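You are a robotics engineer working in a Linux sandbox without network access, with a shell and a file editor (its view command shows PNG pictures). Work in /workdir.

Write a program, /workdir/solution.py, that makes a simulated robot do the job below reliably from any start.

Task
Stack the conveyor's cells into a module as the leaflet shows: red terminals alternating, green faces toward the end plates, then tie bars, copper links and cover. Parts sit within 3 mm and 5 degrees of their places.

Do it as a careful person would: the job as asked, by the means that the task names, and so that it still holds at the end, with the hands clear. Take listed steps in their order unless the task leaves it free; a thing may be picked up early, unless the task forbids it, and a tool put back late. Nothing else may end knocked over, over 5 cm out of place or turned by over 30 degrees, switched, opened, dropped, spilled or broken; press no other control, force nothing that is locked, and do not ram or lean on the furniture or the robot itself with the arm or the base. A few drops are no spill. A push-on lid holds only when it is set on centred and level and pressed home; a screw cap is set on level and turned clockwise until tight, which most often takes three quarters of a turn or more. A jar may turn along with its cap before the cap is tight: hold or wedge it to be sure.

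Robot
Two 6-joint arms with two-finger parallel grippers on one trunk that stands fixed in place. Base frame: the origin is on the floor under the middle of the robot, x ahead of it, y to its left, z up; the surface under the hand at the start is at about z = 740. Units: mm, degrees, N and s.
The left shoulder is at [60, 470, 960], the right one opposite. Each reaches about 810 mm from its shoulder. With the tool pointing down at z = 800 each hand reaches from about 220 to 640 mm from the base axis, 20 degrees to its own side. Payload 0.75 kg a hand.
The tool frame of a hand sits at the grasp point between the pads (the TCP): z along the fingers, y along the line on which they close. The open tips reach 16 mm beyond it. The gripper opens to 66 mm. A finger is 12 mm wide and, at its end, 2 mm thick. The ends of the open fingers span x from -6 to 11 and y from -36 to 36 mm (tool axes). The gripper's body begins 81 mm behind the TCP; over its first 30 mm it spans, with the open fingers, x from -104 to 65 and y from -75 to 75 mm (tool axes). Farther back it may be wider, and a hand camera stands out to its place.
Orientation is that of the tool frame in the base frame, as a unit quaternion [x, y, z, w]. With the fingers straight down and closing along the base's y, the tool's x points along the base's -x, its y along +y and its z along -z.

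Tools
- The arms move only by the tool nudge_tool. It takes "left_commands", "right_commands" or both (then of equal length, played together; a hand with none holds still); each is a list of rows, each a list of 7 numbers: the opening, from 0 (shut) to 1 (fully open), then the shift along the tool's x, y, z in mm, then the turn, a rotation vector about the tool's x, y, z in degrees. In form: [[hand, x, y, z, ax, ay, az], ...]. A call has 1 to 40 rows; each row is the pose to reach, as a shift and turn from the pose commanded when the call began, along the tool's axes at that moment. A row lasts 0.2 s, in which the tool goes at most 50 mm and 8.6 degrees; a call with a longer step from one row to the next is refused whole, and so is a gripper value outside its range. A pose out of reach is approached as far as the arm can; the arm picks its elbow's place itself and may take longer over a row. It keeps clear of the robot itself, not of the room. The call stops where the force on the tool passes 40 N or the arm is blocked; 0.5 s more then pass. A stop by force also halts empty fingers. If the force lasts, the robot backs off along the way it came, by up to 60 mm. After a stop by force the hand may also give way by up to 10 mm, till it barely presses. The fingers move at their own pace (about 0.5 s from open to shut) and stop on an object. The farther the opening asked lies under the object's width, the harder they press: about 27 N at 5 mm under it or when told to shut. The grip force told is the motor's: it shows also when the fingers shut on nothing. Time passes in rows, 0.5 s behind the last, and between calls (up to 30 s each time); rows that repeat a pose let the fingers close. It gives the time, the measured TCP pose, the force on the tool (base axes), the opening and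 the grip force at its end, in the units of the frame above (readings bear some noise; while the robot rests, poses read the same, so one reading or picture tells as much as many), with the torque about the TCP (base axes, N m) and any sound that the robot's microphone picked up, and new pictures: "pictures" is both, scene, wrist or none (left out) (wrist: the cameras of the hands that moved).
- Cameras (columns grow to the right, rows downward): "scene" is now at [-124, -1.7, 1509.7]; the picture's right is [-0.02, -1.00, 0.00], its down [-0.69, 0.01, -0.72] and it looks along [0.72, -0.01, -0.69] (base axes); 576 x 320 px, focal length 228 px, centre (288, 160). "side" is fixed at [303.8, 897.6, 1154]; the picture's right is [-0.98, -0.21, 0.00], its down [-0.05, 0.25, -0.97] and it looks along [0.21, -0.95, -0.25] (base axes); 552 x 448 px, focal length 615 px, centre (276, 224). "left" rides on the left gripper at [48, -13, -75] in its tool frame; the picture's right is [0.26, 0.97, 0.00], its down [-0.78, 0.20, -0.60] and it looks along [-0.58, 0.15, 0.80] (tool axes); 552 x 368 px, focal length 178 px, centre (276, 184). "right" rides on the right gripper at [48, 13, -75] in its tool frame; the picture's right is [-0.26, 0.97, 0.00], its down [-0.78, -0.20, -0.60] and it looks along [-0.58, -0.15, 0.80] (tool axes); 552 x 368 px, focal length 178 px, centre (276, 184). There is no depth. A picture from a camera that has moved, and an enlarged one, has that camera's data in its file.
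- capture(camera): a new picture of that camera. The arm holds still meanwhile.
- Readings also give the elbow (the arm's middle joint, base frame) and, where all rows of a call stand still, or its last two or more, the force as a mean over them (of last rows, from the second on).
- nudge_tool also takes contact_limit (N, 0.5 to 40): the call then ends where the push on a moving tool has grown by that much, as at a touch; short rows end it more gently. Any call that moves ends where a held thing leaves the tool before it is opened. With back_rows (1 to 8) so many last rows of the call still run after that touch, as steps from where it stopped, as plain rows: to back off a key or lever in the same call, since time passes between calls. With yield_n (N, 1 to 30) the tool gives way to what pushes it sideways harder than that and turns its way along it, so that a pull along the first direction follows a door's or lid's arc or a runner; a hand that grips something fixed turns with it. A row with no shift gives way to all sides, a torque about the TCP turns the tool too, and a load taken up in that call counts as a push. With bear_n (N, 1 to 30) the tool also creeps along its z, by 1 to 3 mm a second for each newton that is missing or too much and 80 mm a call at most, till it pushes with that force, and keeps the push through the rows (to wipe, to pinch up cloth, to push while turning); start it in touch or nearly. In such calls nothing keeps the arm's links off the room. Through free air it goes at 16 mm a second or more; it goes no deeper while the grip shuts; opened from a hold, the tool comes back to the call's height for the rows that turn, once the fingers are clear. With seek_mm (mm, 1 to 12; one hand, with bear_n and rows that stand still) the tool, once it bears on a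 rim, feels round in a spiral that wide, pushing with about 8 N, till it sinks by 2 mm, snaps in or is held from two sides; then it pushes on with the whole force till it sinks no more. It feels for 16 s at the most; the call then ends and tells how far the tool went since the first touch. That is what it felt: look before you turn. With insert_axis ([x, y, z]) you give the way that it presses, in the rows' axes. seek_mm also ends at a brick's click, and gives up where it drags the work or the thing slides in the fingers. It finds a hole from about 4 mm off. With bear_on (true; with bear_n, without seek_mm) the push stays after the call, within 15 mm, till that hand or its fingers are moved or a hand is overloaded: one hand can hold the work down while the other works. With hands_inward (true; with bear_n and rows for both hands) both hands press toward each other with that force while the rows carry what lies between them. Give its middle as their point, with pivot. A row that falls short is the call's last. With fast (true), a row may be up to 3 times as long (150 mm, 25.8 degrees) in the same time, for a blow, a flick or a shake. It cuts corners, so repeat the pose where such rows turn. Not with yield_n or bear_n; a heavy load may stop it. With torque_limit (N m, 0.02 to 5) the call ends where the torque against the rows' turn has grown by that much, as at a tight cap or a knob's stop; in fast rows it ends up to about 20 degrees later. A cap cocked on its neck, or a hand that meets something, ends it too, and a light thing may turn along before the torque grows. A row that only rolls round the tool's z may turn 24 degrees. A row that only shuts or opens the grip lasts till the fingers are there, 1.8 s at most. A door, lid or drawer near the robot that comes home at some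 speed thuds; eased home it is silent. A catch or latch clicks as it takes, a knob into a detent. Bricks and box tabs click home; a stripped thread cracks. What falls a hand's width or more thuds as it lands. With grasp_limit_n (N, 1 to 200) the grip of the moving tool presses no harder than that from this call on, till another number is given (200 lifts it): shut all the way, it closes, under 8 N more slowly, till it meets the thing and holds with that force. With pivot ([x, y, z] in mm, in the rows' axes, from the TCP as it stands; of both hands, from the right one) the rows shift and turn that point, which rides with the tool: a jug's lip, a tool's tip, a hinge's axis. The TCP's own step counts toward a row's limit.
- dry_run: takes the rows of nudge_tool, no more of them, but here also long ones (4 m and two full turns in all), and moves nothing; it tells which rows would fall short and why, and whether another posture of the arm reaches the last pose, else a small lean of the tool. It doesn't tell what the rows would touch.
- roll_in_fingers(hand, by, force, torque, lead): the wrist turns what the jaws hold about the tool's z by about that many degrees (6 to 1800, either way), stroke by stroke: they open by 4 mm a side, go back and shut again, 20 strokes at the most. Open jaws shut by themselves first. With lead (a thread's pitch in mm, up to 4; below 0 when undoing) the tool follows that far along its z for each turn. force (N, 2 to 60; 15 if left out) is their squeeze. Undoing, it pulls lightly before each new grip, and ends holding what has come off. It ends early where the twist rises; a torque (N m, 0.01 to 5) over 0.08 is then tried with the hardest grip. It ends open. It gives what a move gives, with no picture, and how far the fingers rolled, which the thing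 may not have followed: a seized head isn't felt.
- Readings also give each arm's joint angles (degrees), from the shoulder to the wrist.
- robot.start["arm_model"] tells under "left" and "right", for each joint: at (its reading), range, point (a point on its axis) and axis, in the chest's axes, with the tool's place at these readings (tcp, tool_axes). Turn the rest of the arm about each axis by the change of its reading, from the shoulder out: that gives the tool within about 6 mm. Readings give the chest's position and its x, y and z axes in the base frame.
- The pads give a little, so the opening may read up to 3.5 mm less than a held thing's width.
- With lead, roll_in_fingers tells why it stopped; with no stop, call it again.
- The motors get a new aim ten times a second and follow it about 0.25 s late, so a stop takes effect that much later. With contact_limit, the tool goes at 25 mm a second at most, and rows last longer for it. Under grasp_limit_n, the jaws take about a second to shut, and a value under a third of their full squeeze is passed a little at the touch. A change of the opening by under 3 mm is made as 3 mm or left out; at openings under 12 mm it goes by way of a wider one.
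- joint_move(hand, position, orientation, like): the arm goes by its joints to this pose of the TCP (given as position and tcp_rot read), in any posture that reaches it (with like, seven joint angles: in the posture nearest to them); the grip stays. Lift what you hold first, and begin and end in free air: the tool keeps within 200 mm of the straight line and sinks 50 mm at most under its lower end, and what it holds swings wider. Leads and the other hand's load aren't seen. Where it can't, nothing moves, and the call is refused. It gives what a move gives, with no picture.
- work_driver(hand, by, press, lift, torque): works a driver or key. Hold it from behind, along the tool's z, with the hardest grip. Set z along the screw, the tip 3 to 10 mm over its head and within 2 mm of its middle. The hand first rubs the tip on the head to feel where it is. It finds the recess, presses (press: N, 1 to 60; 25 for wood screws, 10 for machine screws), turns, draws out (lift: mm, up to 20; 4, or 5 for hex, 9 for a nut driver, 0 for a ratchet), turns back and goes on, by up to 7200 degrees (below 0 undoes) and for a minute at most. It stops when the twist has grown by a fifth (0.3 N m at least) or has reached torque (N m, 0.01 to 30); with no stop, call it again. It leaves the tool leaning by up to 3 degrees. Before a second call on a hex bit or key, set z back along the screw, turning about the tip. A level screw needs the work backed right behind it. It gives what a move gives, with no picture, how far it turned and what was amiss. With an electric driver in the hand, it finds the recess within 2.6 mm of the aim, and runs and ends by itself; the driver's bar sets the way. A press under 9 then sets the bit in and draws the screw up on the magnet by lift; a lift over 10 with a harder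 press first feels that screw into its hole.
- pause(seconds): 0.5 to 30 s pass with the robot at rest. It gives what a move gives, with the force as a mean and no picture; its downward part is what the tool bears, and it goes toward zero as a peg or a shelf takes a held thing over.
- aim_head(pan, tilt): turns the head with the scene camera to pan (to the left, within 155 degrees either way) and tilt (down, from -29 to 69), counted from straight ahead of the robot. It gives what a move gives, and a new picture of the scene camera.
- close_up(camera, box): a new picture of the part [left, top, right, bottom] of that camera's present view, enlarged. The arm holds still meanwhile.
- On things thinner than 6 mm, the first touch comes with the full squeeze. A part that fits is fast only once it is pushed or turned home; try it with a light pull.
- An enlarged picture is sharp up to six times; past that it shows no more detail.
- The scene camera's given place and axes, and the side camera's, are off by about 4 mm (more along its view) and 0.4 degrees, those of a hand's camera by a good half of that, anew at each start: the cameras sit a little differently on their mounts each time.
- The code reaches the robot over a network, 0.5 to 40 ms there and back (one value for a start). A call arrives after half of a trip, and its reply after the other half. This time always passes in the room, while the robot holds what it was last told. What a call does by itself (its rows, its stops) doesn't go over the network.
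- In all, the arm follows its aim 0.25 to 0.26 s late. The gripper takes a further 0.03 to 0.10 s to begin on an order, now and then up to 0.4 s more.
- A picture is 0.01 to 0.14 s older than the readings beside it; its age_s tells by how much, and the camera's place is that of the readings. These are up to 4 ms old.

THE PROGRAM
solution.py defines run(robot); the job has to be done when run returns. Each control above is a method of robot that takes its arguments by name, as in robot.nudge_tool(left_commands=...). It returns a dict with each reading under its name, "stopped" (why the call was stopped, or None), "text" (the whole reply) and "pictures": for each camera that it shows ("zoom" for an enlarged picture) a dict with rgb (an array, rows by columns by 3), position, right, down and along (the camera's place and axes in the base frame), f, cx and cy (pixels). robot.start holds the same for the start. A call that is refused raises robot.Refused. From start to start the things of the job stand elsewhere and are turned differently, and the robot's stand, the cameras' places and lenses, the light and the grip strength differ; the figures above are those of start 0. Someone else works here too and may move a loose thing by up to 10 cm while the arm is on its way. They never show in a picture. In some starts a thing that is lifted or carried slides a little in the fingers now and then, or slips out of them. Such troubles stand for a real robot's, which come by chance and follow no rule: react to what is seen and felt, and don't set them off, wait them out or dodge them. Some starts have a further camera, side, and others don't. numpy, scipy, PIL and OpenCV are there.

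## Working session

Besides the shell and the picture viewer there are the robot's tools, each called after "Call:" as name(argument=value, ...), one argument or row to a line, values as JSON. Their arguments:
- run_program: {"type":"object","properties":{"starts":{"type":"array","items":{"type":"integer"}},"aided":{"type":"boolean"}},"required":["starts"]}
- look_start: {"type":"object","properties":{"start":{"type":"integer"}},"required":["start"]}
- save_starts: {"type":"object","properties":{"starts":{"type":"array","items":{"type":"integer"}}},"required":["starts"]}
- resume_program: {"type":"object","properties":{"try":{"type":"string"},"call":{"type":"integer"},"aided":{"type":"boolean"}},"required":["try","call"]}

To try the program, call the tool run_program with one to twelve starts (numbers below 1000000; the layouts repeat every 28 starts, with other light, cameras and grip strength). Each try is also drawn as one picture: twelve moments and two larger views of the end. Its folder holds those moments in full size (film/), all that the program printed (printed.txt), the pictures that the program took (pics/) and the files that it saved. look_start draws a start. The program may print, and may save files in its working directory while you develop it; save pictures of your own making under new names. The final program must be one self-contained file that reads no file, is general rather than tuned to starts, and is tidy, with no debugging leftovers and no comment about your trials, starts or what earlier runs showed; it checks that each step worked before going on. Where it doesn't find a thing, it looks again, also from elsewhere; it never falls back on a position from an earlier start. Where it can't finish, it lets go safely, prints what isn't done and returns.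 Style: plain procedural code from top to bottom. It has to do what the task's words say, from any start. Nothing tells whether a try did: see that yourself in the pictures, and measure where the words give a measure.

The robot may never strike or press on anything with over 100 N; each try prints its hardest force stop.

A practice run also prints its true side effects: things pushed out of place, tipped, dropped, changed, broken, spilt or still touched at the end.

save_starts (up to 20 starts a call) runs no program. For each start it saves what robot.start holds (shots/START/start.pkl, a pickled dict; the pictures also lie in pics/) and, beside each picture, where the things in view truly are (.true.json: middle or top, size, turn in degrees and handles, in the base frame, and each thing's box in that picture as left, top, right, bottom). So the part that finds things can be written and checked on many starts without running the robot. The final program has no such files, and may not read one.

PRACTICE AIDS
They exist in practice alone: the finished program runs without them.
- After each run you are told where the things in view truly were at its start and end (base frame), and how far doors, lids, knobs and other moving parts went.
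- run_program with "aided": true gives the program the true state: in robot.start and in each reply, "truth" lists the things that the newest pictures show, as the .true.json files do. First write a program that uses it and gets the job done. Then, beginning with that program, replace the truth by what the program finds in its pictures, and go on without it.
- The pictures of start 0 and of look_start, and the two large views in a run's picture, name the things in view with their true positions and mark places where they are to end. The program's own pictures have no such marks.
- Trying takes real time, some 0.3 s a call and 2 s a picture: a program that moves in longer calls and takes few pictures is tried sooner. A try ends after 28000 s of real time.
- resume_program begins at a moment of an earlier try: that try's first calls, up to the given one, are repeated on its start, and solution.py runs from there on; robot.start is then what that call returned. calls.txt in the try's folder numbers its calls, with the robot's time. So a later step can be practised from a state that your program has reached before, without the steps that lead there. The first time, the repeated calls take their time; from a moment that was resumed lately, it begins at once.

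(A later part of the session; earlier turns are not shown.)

```bash
cd /workdir && ls && wc -l vis.py models.py arm.py see.py move.py plan.py hand.py find.py job.py
```

```text
a.py
a1.py
a10.py
a11.py
a12.py
a12b.py
a13.py
a14.py
a15.py
a16.py
a17.py
a18.py
a19.py
a2.py
a20.py
a21.py
a22.py
a23.py
a24.py
a25.py
a26.py
a27.py
a28.py
a29.py
a3.py
a30.py
a31.py
a32.py
a33.py
a34.py
a35.py
a36.py
a37.py
a4.py
a5.py
a6.py
a7.py
a8.py
a9.py
arm.py
ba0.py
ba1.py
bak10
bak10a
bak5
bak7
bak8
bak9
build.py
cal1.py
cal2.py
dev.py
dry.py
exp_a.py
exp_b.py
exp_c.py
exp_d.py
exp_e.py
exp_f.py
exp_g.py
fake.py
find.py
g2.py
g_base.py
g_cell.py
g_parts.py
hand.py
harness.py
job.py
kin.py
lint.py
mk
models.py
mont.py
move.py
offline.py
pics
plan.py
plot.py
runs
see.py
shots
sim.py
sim_plan.py
simall.sh
sm.sh
solution.py
start0
sub.py
t1.py
t2.py
tmp
top.py
util.py
vis.py
   244 vis.py
   114 models.py
    54 arm.py
   110 see.py
   255 move.py
   316 plan.py
   276 hand.py
   141 find.py
   215 job.py
  1725 total
```

```bash
cd /workdir && cat plan.py
```

```text
from move import *
CORNER, GRID, MARGINS, CLEARANCE = np.array([0, -1100]), (1000, 1900), (1, 6, 18), 26

def grasps(width, room, low, across=0, leans=45, rolls=(0,), yaws=(0,), shift=0, seats=True):
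    """For each hold on a part, with the fingertips down to `low`, the ways to take it. The tool comes to `reach` in the part's frame;
    if that is askew, the part turns in line with the pads as they shut, which gives `hold`. The first way is the straight one."""
    for flip, lean in product((0, 180), np.arange(-leans, leans + 1, 7.5)):
        R = turn(across * Z) @ turn(lean * Y) @ turn(flip * Z) @ DOWN
        touch = shift * X + Z * (low + 6.4 * abs(R[2, 0]) - 4 * R[2, 2])
        hold = pose(touch - R @ (0, 0, 12), R)
        slant = np.degrees(np.arccos(-(R @ MOUNT['left'][:3, 2])[2]))
        cost = (lean / 30) ** 2 + (slant / 50) ** 4 + abs(shift) / 10
        yield [SimpleNamespace(reach=pose(touch, turn((yaw + across) * Z) @ turn(roll * X) @ turn(-across * Z)) @ pose(-touch) @ hold, hold=hold, width=width,
                               gap=room + (width + 13 * np.sin(np.radians(abs(yaw)))) / np.cos(np.radians(yaw)), seats=seats,
                               yaw=abs(yaw), cost=cost + (roll / 5) ** 2 + (yaw / (5 if across else 8)) ** 2) for roll, yaw in product(rolls, yaws)]

def equip(kind, weight, ease, *sets, hinges=()):
    """Gives a kind its weight in N, how far the fingers open to leave it in its seat, its holds, those ways to take it
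    on which the open fingers do not meet it, and the pinches by which it is stood up again if it has toppled."""
    kind.weight, kind.ease, kind.holds, kind.grasps = weight, ease, [], []
    kind.hinges = [SimpleNamespace(**vars(ways[0]), index=~index) for index, ways in enumerate(ways for group in hinges for ways in group)]
    for index, ways in enumerate(ways for group in sets for ways in group):
        kind.holds.append(ways[0])
        for way in ways:
            way.index, points = index, apply(way.reach, finger_points(way.gap))[:, None]
            if way is ways[0] or not ((points > kind.body[:, 0] - 0.5) & (points < kind.body[:, 1] + 0.5)).all(2).any():
                kind.grasps.append(way)

ROLLS, YAWS = (0, -5, 5, -10, 10), (0, -10, 10, -20, 20, -30, 30, -40, 40, -50, 50)
equip(CELL, 7.3, 4.5, grasps(26.5, 18, 76, leans=60, rolls=ROLLS, yaws=YAWS[:5]), hinges=[grasps(5.8, 14, 96, 90, 75, shift=x) for x in (-56, 56)])
equip(PLATE, 4.7, 10, grasps(8, 20, 100, leans=60, rolls=YAWS[:5], yaws=YAWS[:9]), grasps(22, 11.5, 109, 90, 75, seats=False), hinges=[grasps(22, 11.5, 107, 90, 75)])
equip(BAR, 1, 9, grasps(16, 12, 3.5, yaws=YAWS[:5]))
equip(LINK, 0.1, 7, grasps(20, 12, 1.2, yaws=YAWS[:3]), grasps(10, 12, 2.4, 90, 30, seats=False))
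equip(COVER, 1.5, 14, grasps(18.4, 20, 24.5, rolls=ROLLS, yaws=YAWS[:7]),
      *(grasps(18.4, 14, 24.5, leans=52.5, rolls=ROLLS[:1] + ROLLS[3:], yaws=YAWS, shift=shift, seats=False) for shift in (-28, 28)))

def relief(job, things):
    """Height maps of the things and the furniture, one for each of MARGINS by which they are widened."""
    blocks = [(T, box) for T, boxes in [(thing.pose, thing.kind.body) for thing in things] + job.furniture for box in boxes]
    blocks = [apply(T, list(product(*box.T))) for T, box in blocks]
    height = np.full(GRID, TABLE, np.float32)
    for corners in sorted(blocks, key=lambda corners: corners[:, 2].max()):
        cv2.fillConvexPoly(height, cv2.convexHull(np.rint(corners[:, :2] - CORNER)[:, ::-1].astype(np.int32)), corners[:, 2].max())
    return [cv2.dilate(height, np.ones((2 * margin + 1,) * 2)) for margin in MARGINS]

def headroom(height, poses, points):
    """For each pose, how far the points in its frame stay above a height map."""
    room = np.zeros(len(poses))
    for k in range(0, len(poses), 500):
        x, y, z = (poses[k:k + 500, :3] @ np.c_[points, np.ones(len(points))].T).transpose(1, 0, 2)
        room[k:k + 500] = (z - height[np.clip(x - CORNER[0] + 0.5, 0, GRID[0] - 1).astype(int), np.clip(y - CORNER[1] + 0.5, 0, GRID[1] - 1).astype(int)]).min(1)
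    return room

def backed(T, distance):
    """Tool poses drawn back, midway between straight up and along the fingers."""
    return pose(distance * unit(Z - T[..., :3, 2])) @ T

def trouble(arm, poses, gaps, ground, rise=25):
    """How awkward tool poses, and a rise from them, are for want of reach and room; infinite where they are impossible."""
    worst = np.maximum(strain(reading_for(arm, poses)), strain(reading_for(arm, lifted(poses, rise))))
    cost = np.where(worst < 0, (np.clip(worst + 14, 0, 14) / 11) ** 2, np.inf)
    for gap in set(gaps):
        fingers = finger_points(gap)
        for points, margin, needed, price in (HAND_POINTS, 1, 5, np.inf), (HAND_POINTS, 2, 15, 1), (fingers, 0, -1.5, np.inf), (fingers, 0, 0.3, 4), (fingers, 1, 0.3, 1):
            index = np.flatnonzero((cost < np.inf) & (gaps == gap))
            room = headroom(ground[margin], poses[index], points)
            if price == np.inf:
                room = np.minimum(room, headroom(ground[margin], backed(poses[index], 35), points))
            cost[index[room < needed]] += price
    return cost

def exposure(job, points):
    """Above 0 for points near the table's front edge, over which a part that topples may fall."""
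    return np.maximum(job.table[0, 0] + 90 - apply(inv(job.base.pose), points)[:, 0], 0) / 30

def spots(job, thing, ground):
    """Free places where a thing can be set down for a new grip."""
    lo, hi = job.table
    poses = np.array([job.base.pose @ pose((x, y, 0), turn(yaw * Z)) for x in np.arange(-179, hi[0], 20) for y in np.arange(lo[1], hi[1], 30)
                      for yaw in range(0, 360, 30)])
    ends = thing.kind.edges[:, :2].max(0) + 4
    foot = shell([((*-ends, 0), (*ends, 0))], 16)
    local = (inv(job.base.pose) @ poses)[:, :2] @ np.c_[foot, np.ones(len(foot))].T
    on_table, on_floor = ((local.min(2) > lo) & (local.max(2) < hi)).all(1), (np.abs(local - [[0], [15]]).max(2) < (74, 155)).all(1)
    poses = np.concatenate([poses[on_table], lifted(poses[on_floor], FLOOR)])
    poses = poses[headroom(ground[2], poses, foot) > -1]
    if thing.kind is CELL:
        poses = np.concatenate([poses, job.lanes[headroom(ground[1], job.lanes, foot) > -30]])
    return poses[np.linalg.norm(poses[:, :2, 3] - thing.pose[:2, 3], axis=1) > 30]

def column(arm, q, low, capped):
    """Readings from q straight up, as far as they go. The shoulder angle stays over `low`; if capped, it does not grow."""
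    foot, path = arm.grip if arm.held else pose(), [q]
    for T in lifted(tool(arm, q), np.arange(12, 330, 12)):
        q = posture(arm, T, low, q[1] if capped else 90)
        if np.linalg.norm((tool(arm, q) @ foot - T @ foot)[:3, 3]) > 12 + len(path):
            break
        path.append(q)

def crossing(arm, a, b, timing):
    """A way between two readings on which the tool turns about the vertical, in the part of the way given by `timing`;
    failing that, the plain one by the joints."""
    shares = np.linspace(0, 1, int(np.abs(b - a).max() / 2) + 8)
    plain, shares = a + np.outer(shares, b - a), np.interp(shares, timing, (0, 1))
    T = chain(arm.name, plain)
    change = T[-1, :3, :3] @ T[0, :3, :3].T
    yaw = np.degrees(np.arctan2(change[1, 0] - change[0, 1], change[0, 0] + change[1, 1]))
    for yaw in (yaw, yaw - np.copysign(360, yaw)):
        R = turn(np.outer(shares, yaw * Z)) @ turn(np.outer(shares, rotvec(turn(-yaw * Z) @ change))) @ T[0, :3, :3]
        path = joints(arm.name, pose(T[:, :3, 3] + 200 * (R - T[:, :3, :3])[:, :, 2], R))
        if np.abs(np.diff(path, axis=0)).max() < 20 and np.abs(path).max() < 171:
            return np.clip(path, LOWEST - 3, HIGHEST + 3)
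    return plain

def tucks(arm, q):
    """Ways to swing the tool round the wrist till the shoulder can raise the arm again."""
    T = chain(arm.name, q)
    wrist = apply(T, (0, 0, -200))
    for side in (-1, 1):
        path = joints(arm.name, pose(wrist, turn(np.outer(np.arange(0, 150, 3), side * Z))) @ pose(-wrist) @ T)
        path = path[:np.argmin(too_heavy(path, load(arm) + 1)) + 1]
        if len(path) > 1 and strain(path).max() < 2 and np.abs(np.diff(path, axis=0)).max() < 20:
            yield path

def bulk(arm):
    """Points on the hand and on what it holds."""
    return np.vstack([HAND_POINTS, finger_points(arm.gap)[::2]] + ([apply(arm.grip, shell(arm.held.kind.body, 20))] if arm.held else []))

def route(arm, start, end, height, weight, timing=(0, 1)):
    """The lowest way up, level over a height map and down between two readings: the room that it leaves, and its legs."""
    points, heavy = bulk(arm), too_heavy(np.array([start, end]), weight)
    low, tuck = start[1] if heavy[0] else -90, heavy[0] and end[1] < start[1] - 1
    columns = [column(arm, start, low, heavy.any()), column(arm, end, -90, heavy[1]) if tuck else column(arm, end, low, heavy.any())]
    heights, best = [np.maximum.accumulate(tool(arm, path)[:, 2, 3]) for path in columns], (-np.inf, None)
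    for level in np.arange(min(h[0] for h in heights), max(h[-1] for h in heights) + 20, 20):
        up, down = (path[:np.searchsorted(h, level - 1) + 1] for path, h in zip(columns, heights))
        for aside in tucks(arm, up[-1]) if tuck else [up[-1:]]:
            over = crossing(arm, aside[-1], down[-1], timing)
            if over[-1, 1] > over[0, 1] - 1 or not too_heavy(over, weight).any():
                room = headroom(height, tool(arm, np.vstack([aside, over])), points).min()
                if room > best[0] + 1:
                    best = room, [up, aside, over, down[::-1]]
        if best[0] > CLEARANCE - 2:
            break
    return best

def dipped(arm, legs, height, close):
    """A route let down to the height map on either side of its highest point, so that what slips has not far to fall:
    the room that it leaves, and its legs. At its ends, where it is slow, the `close` map counts."""
    flat, ends = np.vstack(legs), np.cumsum([len(leg) for leg in legs])
    poses, over = tool(arm, flat), slice(ends[0], ends[2])
    levels, corners = poses[:, 2, 3], np.array([apply(T @ arm.grip, arm.held.kind.body[0])[:, :2] for T in poses])
    run = np.r_[0, np.cumsum(np.linalg.norm(np.diff(corners, axis=0), axis=2).max(1))]
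    slow = np.minimum(run[over] - run[over][0], run[over][-1] - run[over]) < 14

    def room(poses):
        return np.where(slow, headroom(close, poses[over], bulk(arm)), headroom(height, poses[over], bulk(arm)))
    needed = np.r_[levels[0], np.zeros(len(flat) - 2), levels[-1]]
    needed[over] = levels[over] - room(poses) + CLEARANCE
    hump = np.minimum(np.maximum.accumulate(needed), np.maximum.accumulate(needed[::-1])[::-1])
    hump = (hump - np.maximum(np.abs(run - run[:, None]) - 10, 0)).max(1)
    crest = np.where(np.arange(len(flat)) <= needed.argmax(), needed.argmax(), -1)
    poses = pose(np.outer(np.minimum(hump - levels, 0), Z)) @ poses
    path = through(arm, flat[0], poses[1:], np.where(too_heavy(flat, load(arm) + 1), flat[:, 1], 90)[crest[1:]])
    sound = np.abs(np.diff(path, axis=0)).max() < 20 and np.abs(path[-1] - flat[-1]).max() < 2
    return room(tool(arm, path)).min() if sound else -np.inf, np.split(path, ends[:-1])

def hazard(job, arm, room, legs):
    """How risky a laden route is, by its want of room and by how far the load would fall, the more so near the table's edge."""
    feet = (tool(arm, np.vstack([paced(arm, leg, 100) for leg in legs])) @ arm.grip)[:, :3, 3]
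    return np.sum((feet[:, 2] - TABLE) * (1 + exposure(job, feet))) / 100 + 5 * max(CLEARANCE - 6 - room, 0)

def slide(arm, start, goal):
    """Readings on which the held thing is drawn to a goal just over what it stands on. Where the shoulder is too weak for that,
    the thing touches down and so relieves it."""
    A = tool(arm, start)
    step = difference(lifted(goal, 10) @ inv(arm.grip), A)
    return np.array([posture(arm, moved(A, share * step), -90, 90) for share in np.linspace(0, 1, int(np.linalg.norm(step[:3]) / 12) + 3)])

def free_slide(arm, path, level, height):
    """Whether the held thing stays upright on a path, and would meet nothing there that is higher than a lane's rails."""
    poses = tool(arm, path[2:])
    feet = poses @ arm.grip
    return feet[:, 2, 2].min() > 0.997 and headroom(height, pose(np.outer(level + 9 - feet[:, 2, 3], Z)) @ poses, bulk(arm)).min() > 0

def rate(arm, places, holds, gaps, ground, weight, rise=25):
    """For each place and hold: the trouble, the shoulder's angle, and the least angle at which a way from there may end."""
    poses = (places[:, None] @ np.array([hold.hold for hold in holds])).reshape(-1, 4, 4)
    q = reading_for(arm, lifted(poses, 10))
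    least = np.where(too_heavy(q, weight), q[:, 1] + 2, -99)
    return np.reshape([trouble(arm, poses, np.tile(gaps, len(places)), ground, rise), q[:, 1], least], (3, len(places), -1))

def cheapest(targets, least):
    """For each hold and each of its least angles, the lowest cost among the rated targets with so large an angle."""
    costs = []
    for (cost, angle, _), bounds in zip(targets.transpose(2, 0, 1), least.T):
        order = np.argsort(-angle)
        costs.append(np.minimum.accumulate(np.r_[np.inf, cost[order]])[np.searchsorted(-angle[order], -bounds)])
    return np.transpose(costs)

def rising(thing):
    """The poses through which a toppled thing is tipped back onto its foot."""
    angle = np.degrees(np.arctan2(*thing.pose[2, 1:3]))
    foot = thing.pose @ inv(tipped(thing.kind, pose(), angle))
    return np.array([tipped(thing.kind, foot, part) for part in np.linspace(angle, 0, 10)])

def swing(stages, hold, slip):
    """The tool's poses for the stages of a rising thing, which meanwhile turns between the pads by `slip` degrees."""
    touch = apply(hold, (0, 0, 12))
    return stages @ pose(touch, turn(np.outer(np.linspace(0, slip, len(stages)), X))) @ pose(-touch) @ hold

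def plan_rise(job, thing, ground):
    """The easiest way to stand a toppled thing up again, as a leg of a plan."""
    stages, best = rising(thing), SimpleNamespace(cost=np.inf)
    crowded = headroom(ground[0], stages[-1:], shell(thing.kind.body, 12))[0] < -30
    for arm, way, slip in product(job.arms, thing.kind.hinges, range(-60, 61, 15)):
        poses = swing(stages, way.hold, slip)
        q = reading_for(arm, poses)
        if strain(q).max() < 0 and np.abs(np.diff(q, axis=0)).max() < 40 and poses[-1, 2, 2] < -0.25:
            cost = 8 + 20 * crowded + trouble(arm, poses, np.full(len(poses), way.gap), ground).max() + (slip / 30) ** 2 + poses[0, 2, 2] * 2 + 2
            cost += 10 * (too_heavy(q[1:], thing.kind.weight / 2) & (np.diff(q[:, 1]) < 0)).mean() + 3 * thing.failures.count((arm.name, way.index))
            if cost < best.cost:
                best = SimpleNamespace(cost=cost, arm=arm, grasp=way, goal=stages[-1], last=False, slip=slip)
    return best

def plan(job, thing, slot, things, later=(), shunned=()):
    """The cheapest way of a thing among the things to a slot, by up to three stops where it is gripped anew.
    With things that come `later`, it makes a stop before they come, which keeps out of what is `shunned`.
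    Gives the first leg: the whole cost, the arm, the grasp, where the thing goes, and whether that is its seat."""
    ground = relief(job, apart_from(things, thing))
    if lean_of(thing.pose) > 40 and not any(arm.held is thing for arm in job.arms):
        return plan_rise(job, thing, ground)
    coming = relief(job, apart_from(things, thing) + later) if later else ground
    ways, holds, weight, source, starts = thing.kind.grasps, thing.kind.holds, thing.kind.weight + 0.5, thing.pose, []
    for arm in job.arms:
        if arm.held is thing:
            holds = holds + [SimpleNamespace(**{**vars(arm.grasp), 'hold': inv(arm.grip), 'index': len(holds)})]
            source, starts = arm.source, [(arm, holds[-1], 0, arm.q, holds[-1].hold)]
            break
        reaches = thing.pose @ np.array([way.reach for way in ways])
        costs = trouble(arm, reaches, np.array([way.gap for way in ways]), ground)
        costs += 6 * (headroom(ground[0], reaches @ np.linalg.inv([way.hold for way in ways]), shell(thing.kind.body, 25)) < -35)
        costs += [4 + way.cost + 2 * thing.failures.count((arm.name, way.index)) for way in ways]
        starts += [(arm, way, cost, q, way.hold) for way, cost, q in zip(ways, costs, reading_for(arm, reaches)) if cost < np.inf]

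    def first_leg(places, targets, last):
        along, across, up = np.abs(apply(inv(source), places[:, :3, 3])).T
        drags = np.where((along < 260) & (across < (6 if source[2, 3] > BELT - 5 else 120)) & (up < 3) & (not last), 3 + across / 30, np.inf)
        legs, best = [], SimpleNamespace(cost=np.inf)
        for arm, way, cost, q, hold in starts:
            total, angle, _ = targets[arm is job.arms[1]][:, :, way.index]
            extras = [0]
            if too_heavy(q, weight):
                in_line = places[:, :3, 0] @ (source @ way.reach @ inv(hold))[:3, 0] > 0.9
                extras = q[1] / 30 + 14 * (angle < q[1] + 2), np.where(in_line, drags, np.inf)
            for dragged, costs in enumerate(cost + total + extra for extra in extras):
                legs += [(costs[k], arm, way, q, hold, places[k], dragged) for k in np.argsort(costs)[:max(12, 200 // len(starts)):4] if costs[k] < np.inf]
        for cost, arm, way, q, hold, place, dragged in sorted(legs, key=lambda leg: leg[0])[:80]:
            if cost > best.cost - 0.5:
                break
            laden = SimpleNamespace(**{**vars(arm), 'held': thing, 'grip': inv(hold), 'gap': way.width})
            if dragged:
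                room = CLEARANCE * free_slide(laden, slide(laden, q, place), place[2, 3], ground[1])
            else:
                room = route(laden, q, reading_for(arm, lifted(place, 25) @ hold), ground[2], weight)[0]
            if room > 8 and (cost := cost + 0.7 * max(CLEARANCE - 6 - room, 0)) < best.cost:
                best = SimpleNamespace(cost=cost, arm=arm, grasp=way, goal=place, last=last, dragged=dragged, task=(slot, things, later, shunned))
        return best
    prices, gaps, eased = np.transpose([(hold.cost, hold.gap, hold.width + thing.kind.ease) for hold in holds])
    seating = [rate(arm, slot.seats, holds, eased, coming, weight, max(25, *slot.entries)) for arm in job.arms]
    for rated in seating:
        rated[0] = 1.5 * rated[0] + np.where([hold.seats for hold in holds], prices, np.inf)
    best = SimpleNamespace(cost=np.inf) if later else first_leg(slot.seats, seating, True)
    if best.cost > 9 and starts and len(stops := spots(job, thing, coming)):
        there, targets = [rate(arm, stops, holds, gaps, coming, weight) for arm in job.arms], seating
        for _ in range(3):
            rest = np.min([(rated[0] + 4 + prices + cheapest(aims, rated[2])).min(1) for rated, aims in zip(there, targets)], 0)
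            onward = [np.stack([rated[0] + (rest + exposure(job, stops[:, :3, 3]) ** 2)[:, None], *rated[1:]]) for rated in there]
            targets = [np.concatenate(both, 1) for both in zip(seating, onward)]
        free = headroom(relief(job, list(shunned))[0], stops, thing.kind.edges[::10, :3]) > -60
        best = min(best, first_leg(stops[free], [rated[:, free] for rated in onward], False), key=lambda leg: leg.cost)
    return best

def travel(job, arm, T, high=90):
    """Takes the hand and what it holds up, over everything and down to T."""
    if arm.adrift and not arm.held:
        glide(job, arm, lifted(tool(arm), 40))
        jump(job, arm, arm.q)
    low = arm.q[1] if too_heavy(arm.q, load(arm)) and reading_for(arm, T)[1] > arm.q[1] - 4 else -90
    end, ground = posture(arm, T, low, max(low, high)), relief(job, apart_from(job.things, arm.held))
    for height in ground[:0:-1]:
        room, legs = route(arm, arm.q, end, height, load(arm))
        if room > 0:
            break
    if legs and arm.held and arm.held.kind.hinges:
        routes = [(room, legs)] + [route(arm, arm.q, end, height, load(arm), timing) for timing in ((0, 0.55), (0.45, 1))]
        routes += [dipped(arm, legs, height, ground[1]) for _, legs in routes if legs]
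        print('  routes', [(round(r), round(hazard(job, arm, r, l))) if r > -99 else None for r, l in routes])  #dbg
        room, legs = min((way for way in routes if way[1]), key=lambda way: hazard(job, arm, *way))
    print('  travel', arm.name, round(room, 0), legs and np.array([legs[0][0], legs[2][0], legs[2][-1], legs[3][-1]])[:, [1, 2, 4]].round().tolist(), legs and 'TUCK' * (len(legs[1]) > 1))  #dbg
    need(room > -5, 'there is no free way for the hand')
    follow(job, arm, legs, 110 if arm.held else 200)

def park_pose(arm):
    return pose((200, -740 * SIDE[arm.name], 1080), DOWN)

def park(job, arm):
    if not arm.parked:
        arm.offset = pose()
        travel(job, arm, park_pose(arm))
        arm.parked = True

def make_room(job, arm):
    """Gets the other arm out of the way."""
    park(job, *apart_from(job.arms, arm))
```

```bash
cd /workdir && cat hand.py
```

```text
from plan import *

def level_under(job, T):
    """The height of what carries a part at this place: the conveyor, the stack, the fixture's floor, the cover's glass or the table."""
    x, y, _ = apply(inv(job.base.pose), T[:3, 3])
    if ((job.conveyor[0, :2] < (x, y)) & ((x, y) < job.conveyor[1, :2])).all():
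        return BELT
    if abs(x) < 75 and -PLATE_Y - 9 < y < (min(len(job.stack), 10) - 5) * PITCH:
        return TABLE + FLOOR + 95
    on_glass = any((np.abs(apply(inv(cover.pose), T[:3, 3])[:2]) < COVER.body[-1, 1, :2]).all() for cover in loose(job, COVER))
    return TABLE + FLOOR * (on_glass or abs(x) < 75 and -145 < y < 175)

def loose(job, kind):
    return [thing for thing in job.things if thing.kind is kind and not thing.fixed]

def lose(job, thing):
    print('LOST', thing.kind.name, thing.pose[:3, 3])  #dbg
    job.things, job.lost, job.searched = apart_from(job.things, thing), apart_from(job.lost, thing) + [thing], False

def sight(job, arm, thing):
    """Measures a loose thing by the hand's camera. Tells whether it was found."""
    pic = wrist_picture(job, arm, outline(thing), 35)
    cov = doubt(pic, thing.pose) + (spread(4, 3) if lean_of(thing.pose) > 1 else spread((3, 3, 1), 0.3, 3))
    T, share, _ = best_fit([pic], looks(thing.kind, thing.pose), thing.pose, cov, solids(apart_from(job.things, thing)))
    print('  sight', round(share, 2), difference(T, thing.pose))  #dbg
    if share <= max(thing.kind.share, 0.55):
        job.misses.append(part(thing.kind, thing.pose))
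        return False
    thing.pose = T if lean_of(T) > 2 else upright(T, T[2, 3])
    return True

def play_in_grip(arm, *sizes):
    """Covariance of a held thing's pose, from how far it may shift along the tool's axes and turn about them at the pads.
    It may also slide down, and stay askew if it was taken so."""
    T = tool(arm)
    A = lever(arm.held.pose[:3, 3] - apply(T, (0, 0, 12))) @ np.kron(np.eye(2), T[:3, :3])
    return A @ np.diag(np.square(sizes)) @ A.T + spread((0, 0, 3), 0, 0.6 * min(arm.grasp.yaw, 15))

def sight_held(job, arm, pic):
    """Measures how the held thing lies in the fingers; if that agrees with how it was gripped, both count. Tells whether it was found."""
    thing, gripped = arm.held, tool(arm) @ arm.gripped
    cov, others = play_in_grip(arm, 2, 1, 2, 0.3, 2.5, 1.2), solids(apart_from(job.things, thing))
    T, share, information = best_fit([pic], looks(thing.kind, gripped), gripped, cov, others)
    if share < 0.72:
        wide = play_in_grip(arm, 6, 2, 6, 1, 12, 4)
        wider = best_fit([pic], looks(thing.kind, gripped), thing.pose, wide, others, 12)
        if wider[1] > share + 0.08:
            (T, share, information), cov = wider, wide
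    if share < 0.8 * thing.kind.share:
        print('  held not seen', round(share, 2), arm.gap)  #dbg
        return False
    kept = play_in_grip(arm, 0.8, 1.5, 0.8, 0.4, 0.4, 1.8)
    miss, precision = difference(T, gripped), np.linalg.inv(2 * np.linalg.inv(information + np.linalg.inv(cov)) + kept)
    print('  held', round(share, 2), difference(inv(tool(arm)) @ T, arm.gripped), np.sqrt(np.diag(np.linalg.inv(information + np.linalg.inv(cov)))), round(miss @ precision @ miss), arm.gap)  #dbg
    if miss @ precision @ miss < 20:
        T = moved(gripped, kept @ precision @ miss)
    else:
        arm.gripped = inv(tool(arm)) @ T
    thing.pose, arm.grip = T, inv(tool(arm)) @ T
    return True

def sight_module(job, arm, mates, points):
    """Finds the module by the hand's camera, which corrects the arm's place, and then each of the mates in it."""
    pic, fixed = wrist_picture(job, arm, points, 25), [thing for thing in job.things if thing.fixed]
    origin = job.base.pose
    T, share, information = best_fit([pic], group(fixed, origin), origin, doubt(pic, origin), solids(apart_from(job.things, *fixed)))
    print('  module', round(share, 2), difference(T, origin), np.sqrt(np.diag(np.linalg.inv(information + np.linalg.inv(doubt(pic, origin))))))  #dbg
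    if share > 0.4:
        pic['pose'], arm.offset = origin @ inv(T) @ pic['pose'], origin @ inv(T) @ arm.offset
        note(job, job.reply)
    for mate in mates:
        T, share, _ = fit([pic], mate.kind, mate.pose, spread((0.5, 0.5, 0.2), 0.3), solids(apart_from(job.things, mate)))
        print('  mate', round(share, 2), difference(T, mate.pose))  #dbg
        if share > 0.4:
            mate.pose = T
    return pic

def sink(job, arm, depth, wiggle=0):
    """Lowers the tool by the shoulder alone, which keeps it best in line. Tells how far it fell short.
    With a wiggle, the wrist circles and the tool rolls to and fro by so many degrees, so that a caught end finds its way in."""
    height, step = tool(arm)[2, 3], np.eye(6)[1] * depth / -slopes(arm)[2, 1]
    rows = np.arange(1, 31 if wiggle else 5)
    swell = np.interp(rows, (0, 4, 8, 24, 30), (0, 0, 1, 1, 0)) * (wiggle > 0)
    waves = np.sin(2 * np.pi * (rows[:, None] / (6, 6, 6, 8, 8, 5) + (0, 0, 0, 0, 0.25, 0))) * (0, 0, 0, 0.65, 0.75, wiggle + PLAY[5])
    path = centres(arm, arm.q + np.outer(np.minimum(rows / (0.75 * len(rows)), 1), step))
    send(job, arm, np.vstack([path + np.sign(step) * PLAY + swell[:, None] * waves, path[-1]]))
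    print('  sink', round(depth, 1), round(height - tool(arm)[2, 3], 1))  #dbg
    return depth - height + tool(arm)[2, 3]

def lower(job, arm, goal):
    """Brings the held thing down till it stands. Tells whether that is at the goal's height."""
    glide(job, arm, lifted(goal, 5) @ inv(arm.grip))
    hunt(job, arm, lifted(goal, 4) @ inv(arm.grip), goal[:3, 3], (5, 5, 2, 1, 1, 3), 4)
    stalls = 0
    for _ in range(5):
        stalls += sink(job, arm, np.clip(arm.held.pose[2, 3] - goal[2, 3], 1, 12) + 3) > 1.5
        if stalls > (arm.held.pose[2, 3] - goal[2, 3] > 4):
            break
    print('  set', difference(arm.held.pose, goal))  #dbg
    return arm.held.pose[2, 3] - goal[2, 3] < 7

def let_go(job, arm, gap, distance):
    arm.held = None
    set_gap(job, arm, gap)
    glide(job, arm, lifted(tool(arm), 20), backed(lifted(tool(arm), 20), distance), speed=80, learn=False)

def give_up(job, arm):
    """Stands the hand's thing on whatever is below, unless it has slipped out already, and leaves it to be looked for."""
    thing = arm.held
    lose(job, thing)
    if not slipped(arm):
        attempt(lower, job, arm, upright(thing.pose, level_under(job, thing.pose)))
    let_go(job, arm, arm.grasp.width + thing.kind.ease, 30)

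def pinch(job, arm, thing, grasp):
    """Brings the open fingers round a thing and shuts them."""
    arm.opening, expected = grasp.gap / 66, thing.pose
    travel(job, arm, backed(thing.pose @ grasp.reach, 50))
    if not sight(job, arm, thing):
        lose(job, thing)
        raise Mishap(f'the {thing.kind.name} is no longer there')
    need((np.abs(difference(thing.pose, expected)) < 10).all(), f'the {thing.kind.name} stands otherwise than thought')
    goal = thing.pose @ grasp.reach
    tips = apply(goal, (0, 0, 12))
    try:
        glide(job, arm, backed(goal, 25), backed(goal, 4))
        hunt(job, arm, backed(goal, 4), tips, (1.5, 1.5, 3, 1.5, 1.5, 1.5), 6)
        need(hunt(job, arm, goal, tips, (1.5, 1.5, 0.8, 1.5, 1.5, 1.5)) < 5, 'something is in the way of the fingers')
    except Mishap:
        lose(job, thing)
        glide(job, arm, backed(tool(arm), 50), learn=False)
        raise
    set_gap(job, arm, 0)

def take(job, arm, thing, grasp):
    """Grips a thing and lifts it a little."""
    pinch(job, arm, thing, grasp)
    miss = difference(inv(tool(arm)) @ thing.pose @ grasp.reach, pose())
    print('  gap', arm.gap, job.reply[arm.name + '_finger_force'], miss)  #dbg
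    arm.held, arm.grasp, arm.source = thing, grasp, thing.pose
    arm.grip = arm.gripped = moved(pose(), miss * (1, 0, 1, 0, 1, 0)) @ inv(grasp.hold)
    need(not slipped(arm), 'the fingers have shut on nothing')
    glide(job, arm, lifted(tool(arm), 25), speed=60)
    if not sight_held(job, arm, wrist_picture(job, arm, outline(thing))):
        give_up(job, arm)
        raise Mishap(f'the {thing.kind.name} does not lie rightly in the fingers')

def stand_up(job, arm, thing, grasp, slip):
    """Tips a toppled thing back onto its foot, and leaves it to be looked for."""
    pinch(job, arm, thing, grasp)
    stages = rising(thing)
    thing.pose, thing.moved = stages[-1], True
    print('  gap', arm.gap, difference(tool(arm), stages[0] @ grasp.hold))  #dbg
    lose(job, thing)
    try:
        need(arm.gap > grasp.width - 3, 'the fingers have shut on nothing')
        poses = swing(stages, grasp.hold, slip)
        glide(job, arm, *poses[1:], speed=50, learn=False)
        hunt(job, arm, poses[-1], apply(poses[-1], (0, 0, 12)), (2, 2, 1.5, 3, 3, 3), 4)
        wrist_picture(job, arm, outline(thing)); print('  swung', arm.gap)  #dbg
    finally:
        let_go(job, arm, grasp.gap, 30)

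def set_down(job, arm, goal, dragged=False):
    """Stands the held thing on a free spot. A spot that proves to be taken is shunned from then on."""
    thing = arm.held
    if dragged:
        follow(job, arm, [slide(arm, arm.q, goal)], 50, learn=False)
        print('  slid', difference(thing.pose, goal), job.reply[arm.name + '_force'])  #dbg
    else:
        travel(job, arm, lifted(goal, 20) @ inv(arm.grip))
    sight_held(job, arm, wrist_picture(job, arm, outline(thing)))
    if not lower(job, arm, goal):
        job.furniture.append((goal, np.array([((-10, -10, 0), (10, 10, thing.pose[2, 3] - goal[2, 3]))])))
        glide(job, arm, lifted(tool(arm), 20), learn=False)
        raise Mishap('the spot is taken')
    thing.pose, thing.moved = upright(thing.pose, goal[2, 3]), True
    let_go(job, arm, arm.grasp.gap, 30)

def mated(slot, seat, play):
    """A seat that follows the pins, studs or lugs of its mates as they were last seen, but for the play on them."""
    if not slot.mates:
        return seat
    a, b = np.array([apply(mate.pose @ inv(mate.home), point) for mate, point in zip(slot.mates, slot.points)])
    swing = np.cross(unit(slot.points[1] - slot.points[0]), unit(b - a))[2]
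    shift = ((a + b) / 2 - np.mean(slot.points, 0))[:2]
    return moved(seat, np.r_[shift - np.clip(shift, -play, play), 0, 0, 0, np.degrees(swing)])

def inspect(job, arm, things):
    """Measures parts that stand in the module against the fixture, or against the full stack. Tells whether the first was found."""
    origin, fixed = job.base.pose, [job.base] + (job.stack if len(job.stack) >= 10 else [])
    pic = wrist_picture(job, arm, np.vstack([outline(job.base), outline(things[0])]), 5)
    T, share, information = best_fit([pic], group(fixed, origin), origin, doubt(pic, origin), solids(apart_from(job.things, *fixed)))
    pic['pose'], shares = origin @ inv(T) @ pic['pose'], []
    print('  base', round(share, 2), difference(T, origin), np.sqrt(np.diag(np.linalg.inv(information + np.linalg.inv(doubt(pic, T))))))  #dbg
    for thing in things:
        T, share, _ = best_fit([pic], looks(thing.kind, thing.pose), thing.pose, spread((1.5, 1.5, 0.1), 0.05, 1), solids(apart_from(job.things, thing)))
        print('  RESULT' if thing is things[0] else '    other', thing.kind.name, round(share, 2), difference(T, thing.home)[[0, 1, 5]])  #dbg
        shares.append(share)
        if share > 0.45:
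            thing.pose = T
    return shares[0] > 0.45

def insert(job, arm, slot, seat):
    """Brings the held thing over its seat, lowers it till it has entered, centres it there and leaves it."""
    thing, along = arm.held, job.base.pose[:3, 1]
    side, top = 4 * along * (thing.kind is CELL), slot.entries[0]

    def goal(rise, shift=0, play=0):
        return pose(rise * Z + shift) @ mated(slot, seat, play) @ inv(arm.grip)

    def above(rise):
        return (tool(arm) - goal(rise))[2, 3]

    def poised(T):
        """The pose from which the shoulder alone lowers the tool to T."""
        need(strain(reading_for(arm, T)) < 4, f'as the {thing.kind.name} lies in the fingers, its seat is out of reach')
        return tool(arm, reading_for(arm, T) + np.eye(6)[1] * 2 / slopes(arm)[2, 1])

    def look():
        points = [outline(thing), apply(seat, thing.kind.edges[::5, :3])] + [outline(job.base)] * (len(job.stack) < 2)
        pic = sight_module(job, arm, slot.mates, np.vstack(points))
        need(sight_held(job, arm, pic), f'the {thing.kind.name} is not seen in the fingers')

    def higher_end():
        ends = np.outer((-1, 1), X) * thing.kind.boxes[0, 1, 0]
        return (apply(thing.pose, ends) - apply(seat, ends))[:, 2].max()

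    def ceiling(entry, margin):
        q = reading_for(arm, goal(entry + 2))
        return q[1] - margin if too_heavy(q, load(arm) + 1) else 90

    def enter(entry, again):
        mouth, depth = seat[:3, 3] + entry * Z, min(entry - 2, 7)
        glide(job, arm, goal(entry + 4, side), speed=50, learn=not again, high=ceiling(entry, 0.7))
        for _ in range(3):
            aim = poised(goal(entry, side))
            before = reading_for(arm, aim)
            hunt(job, arm, aim, mouth, slot.tolerance, 8)
            look()
            if np.linalg.norm(difference(poised(goal(entry, side)), tool(arm, before))[:3]) < 1.5:
                break
        hunt(job, arm, poised(goal(entry, side)), mouth, slot.tolerance)
        print('  before', difference(thing.pose, lifted(mated(slot, seat, 0), entry)), arm.q)  #dbg
        sink(job, arm, above(entry - depth), np.degrees(2.5 / thing.kind.edges[:, 0].max()) * (again or thing.kind is PLATE))
        if thing.kind is PLATE:
            look()
        print('  entered', difference(thing.pose, lifted(mated(slot, seat, 0), entry)), higher_end() - entry)  #dbg
        return above(entry) < -0.5 * depth and (thing.kind is not PLATE or higher_end() < entry - 4)

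    def centre():
        for rise in np.arange(2.5, above(0) - 2.5, 11)[::-1]:
            glide(job, arm, goal(rise), speed=40, learn=False)
            if above(rise) > 6:
                print('  JAM', rise, above(rise))  #dbg
                look()
                return False
        for _ in range(3):
            hunt(job, arm, poised(goal(0, play=0.6)), seat[:3, 3], slot.centring, 5)
            sink(job, arm, above(0) + 2.5)
            look()
            miss = difference(thing.pose, mated(slot, seat, 0.6))
            print('  down', miss)  #dbg
            if np.linalg.norm(miss[:2] / slot.centring[:2]) < 2.2:
                break
        return higher_end() < 5.5
    travel(job, arm, goal(top + 14, slot.aside * along), ceiling(top, 2))
    look()
    if slot.aside:
        glide(job, arm, goal(top + 14, side), high=ceiling(top, 0.7))
    for entry in slot.entries:
        if not any(enter(entry, count > 0) and (entry > slot.entries[-1] or centre()) for count in range(6)):
            glide(job, arm, goal(top + 4, side), speed=40, learn=False)
            raise Mishap(f'the {thing.kind.name} does not go in')
    thing.pose = thing.home = min(slot.homes, key=lambda home: np.abs(home - seat).sum())
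    let_go(job, arm, arm.grasp.width + thing.kind.ease, 90)
```

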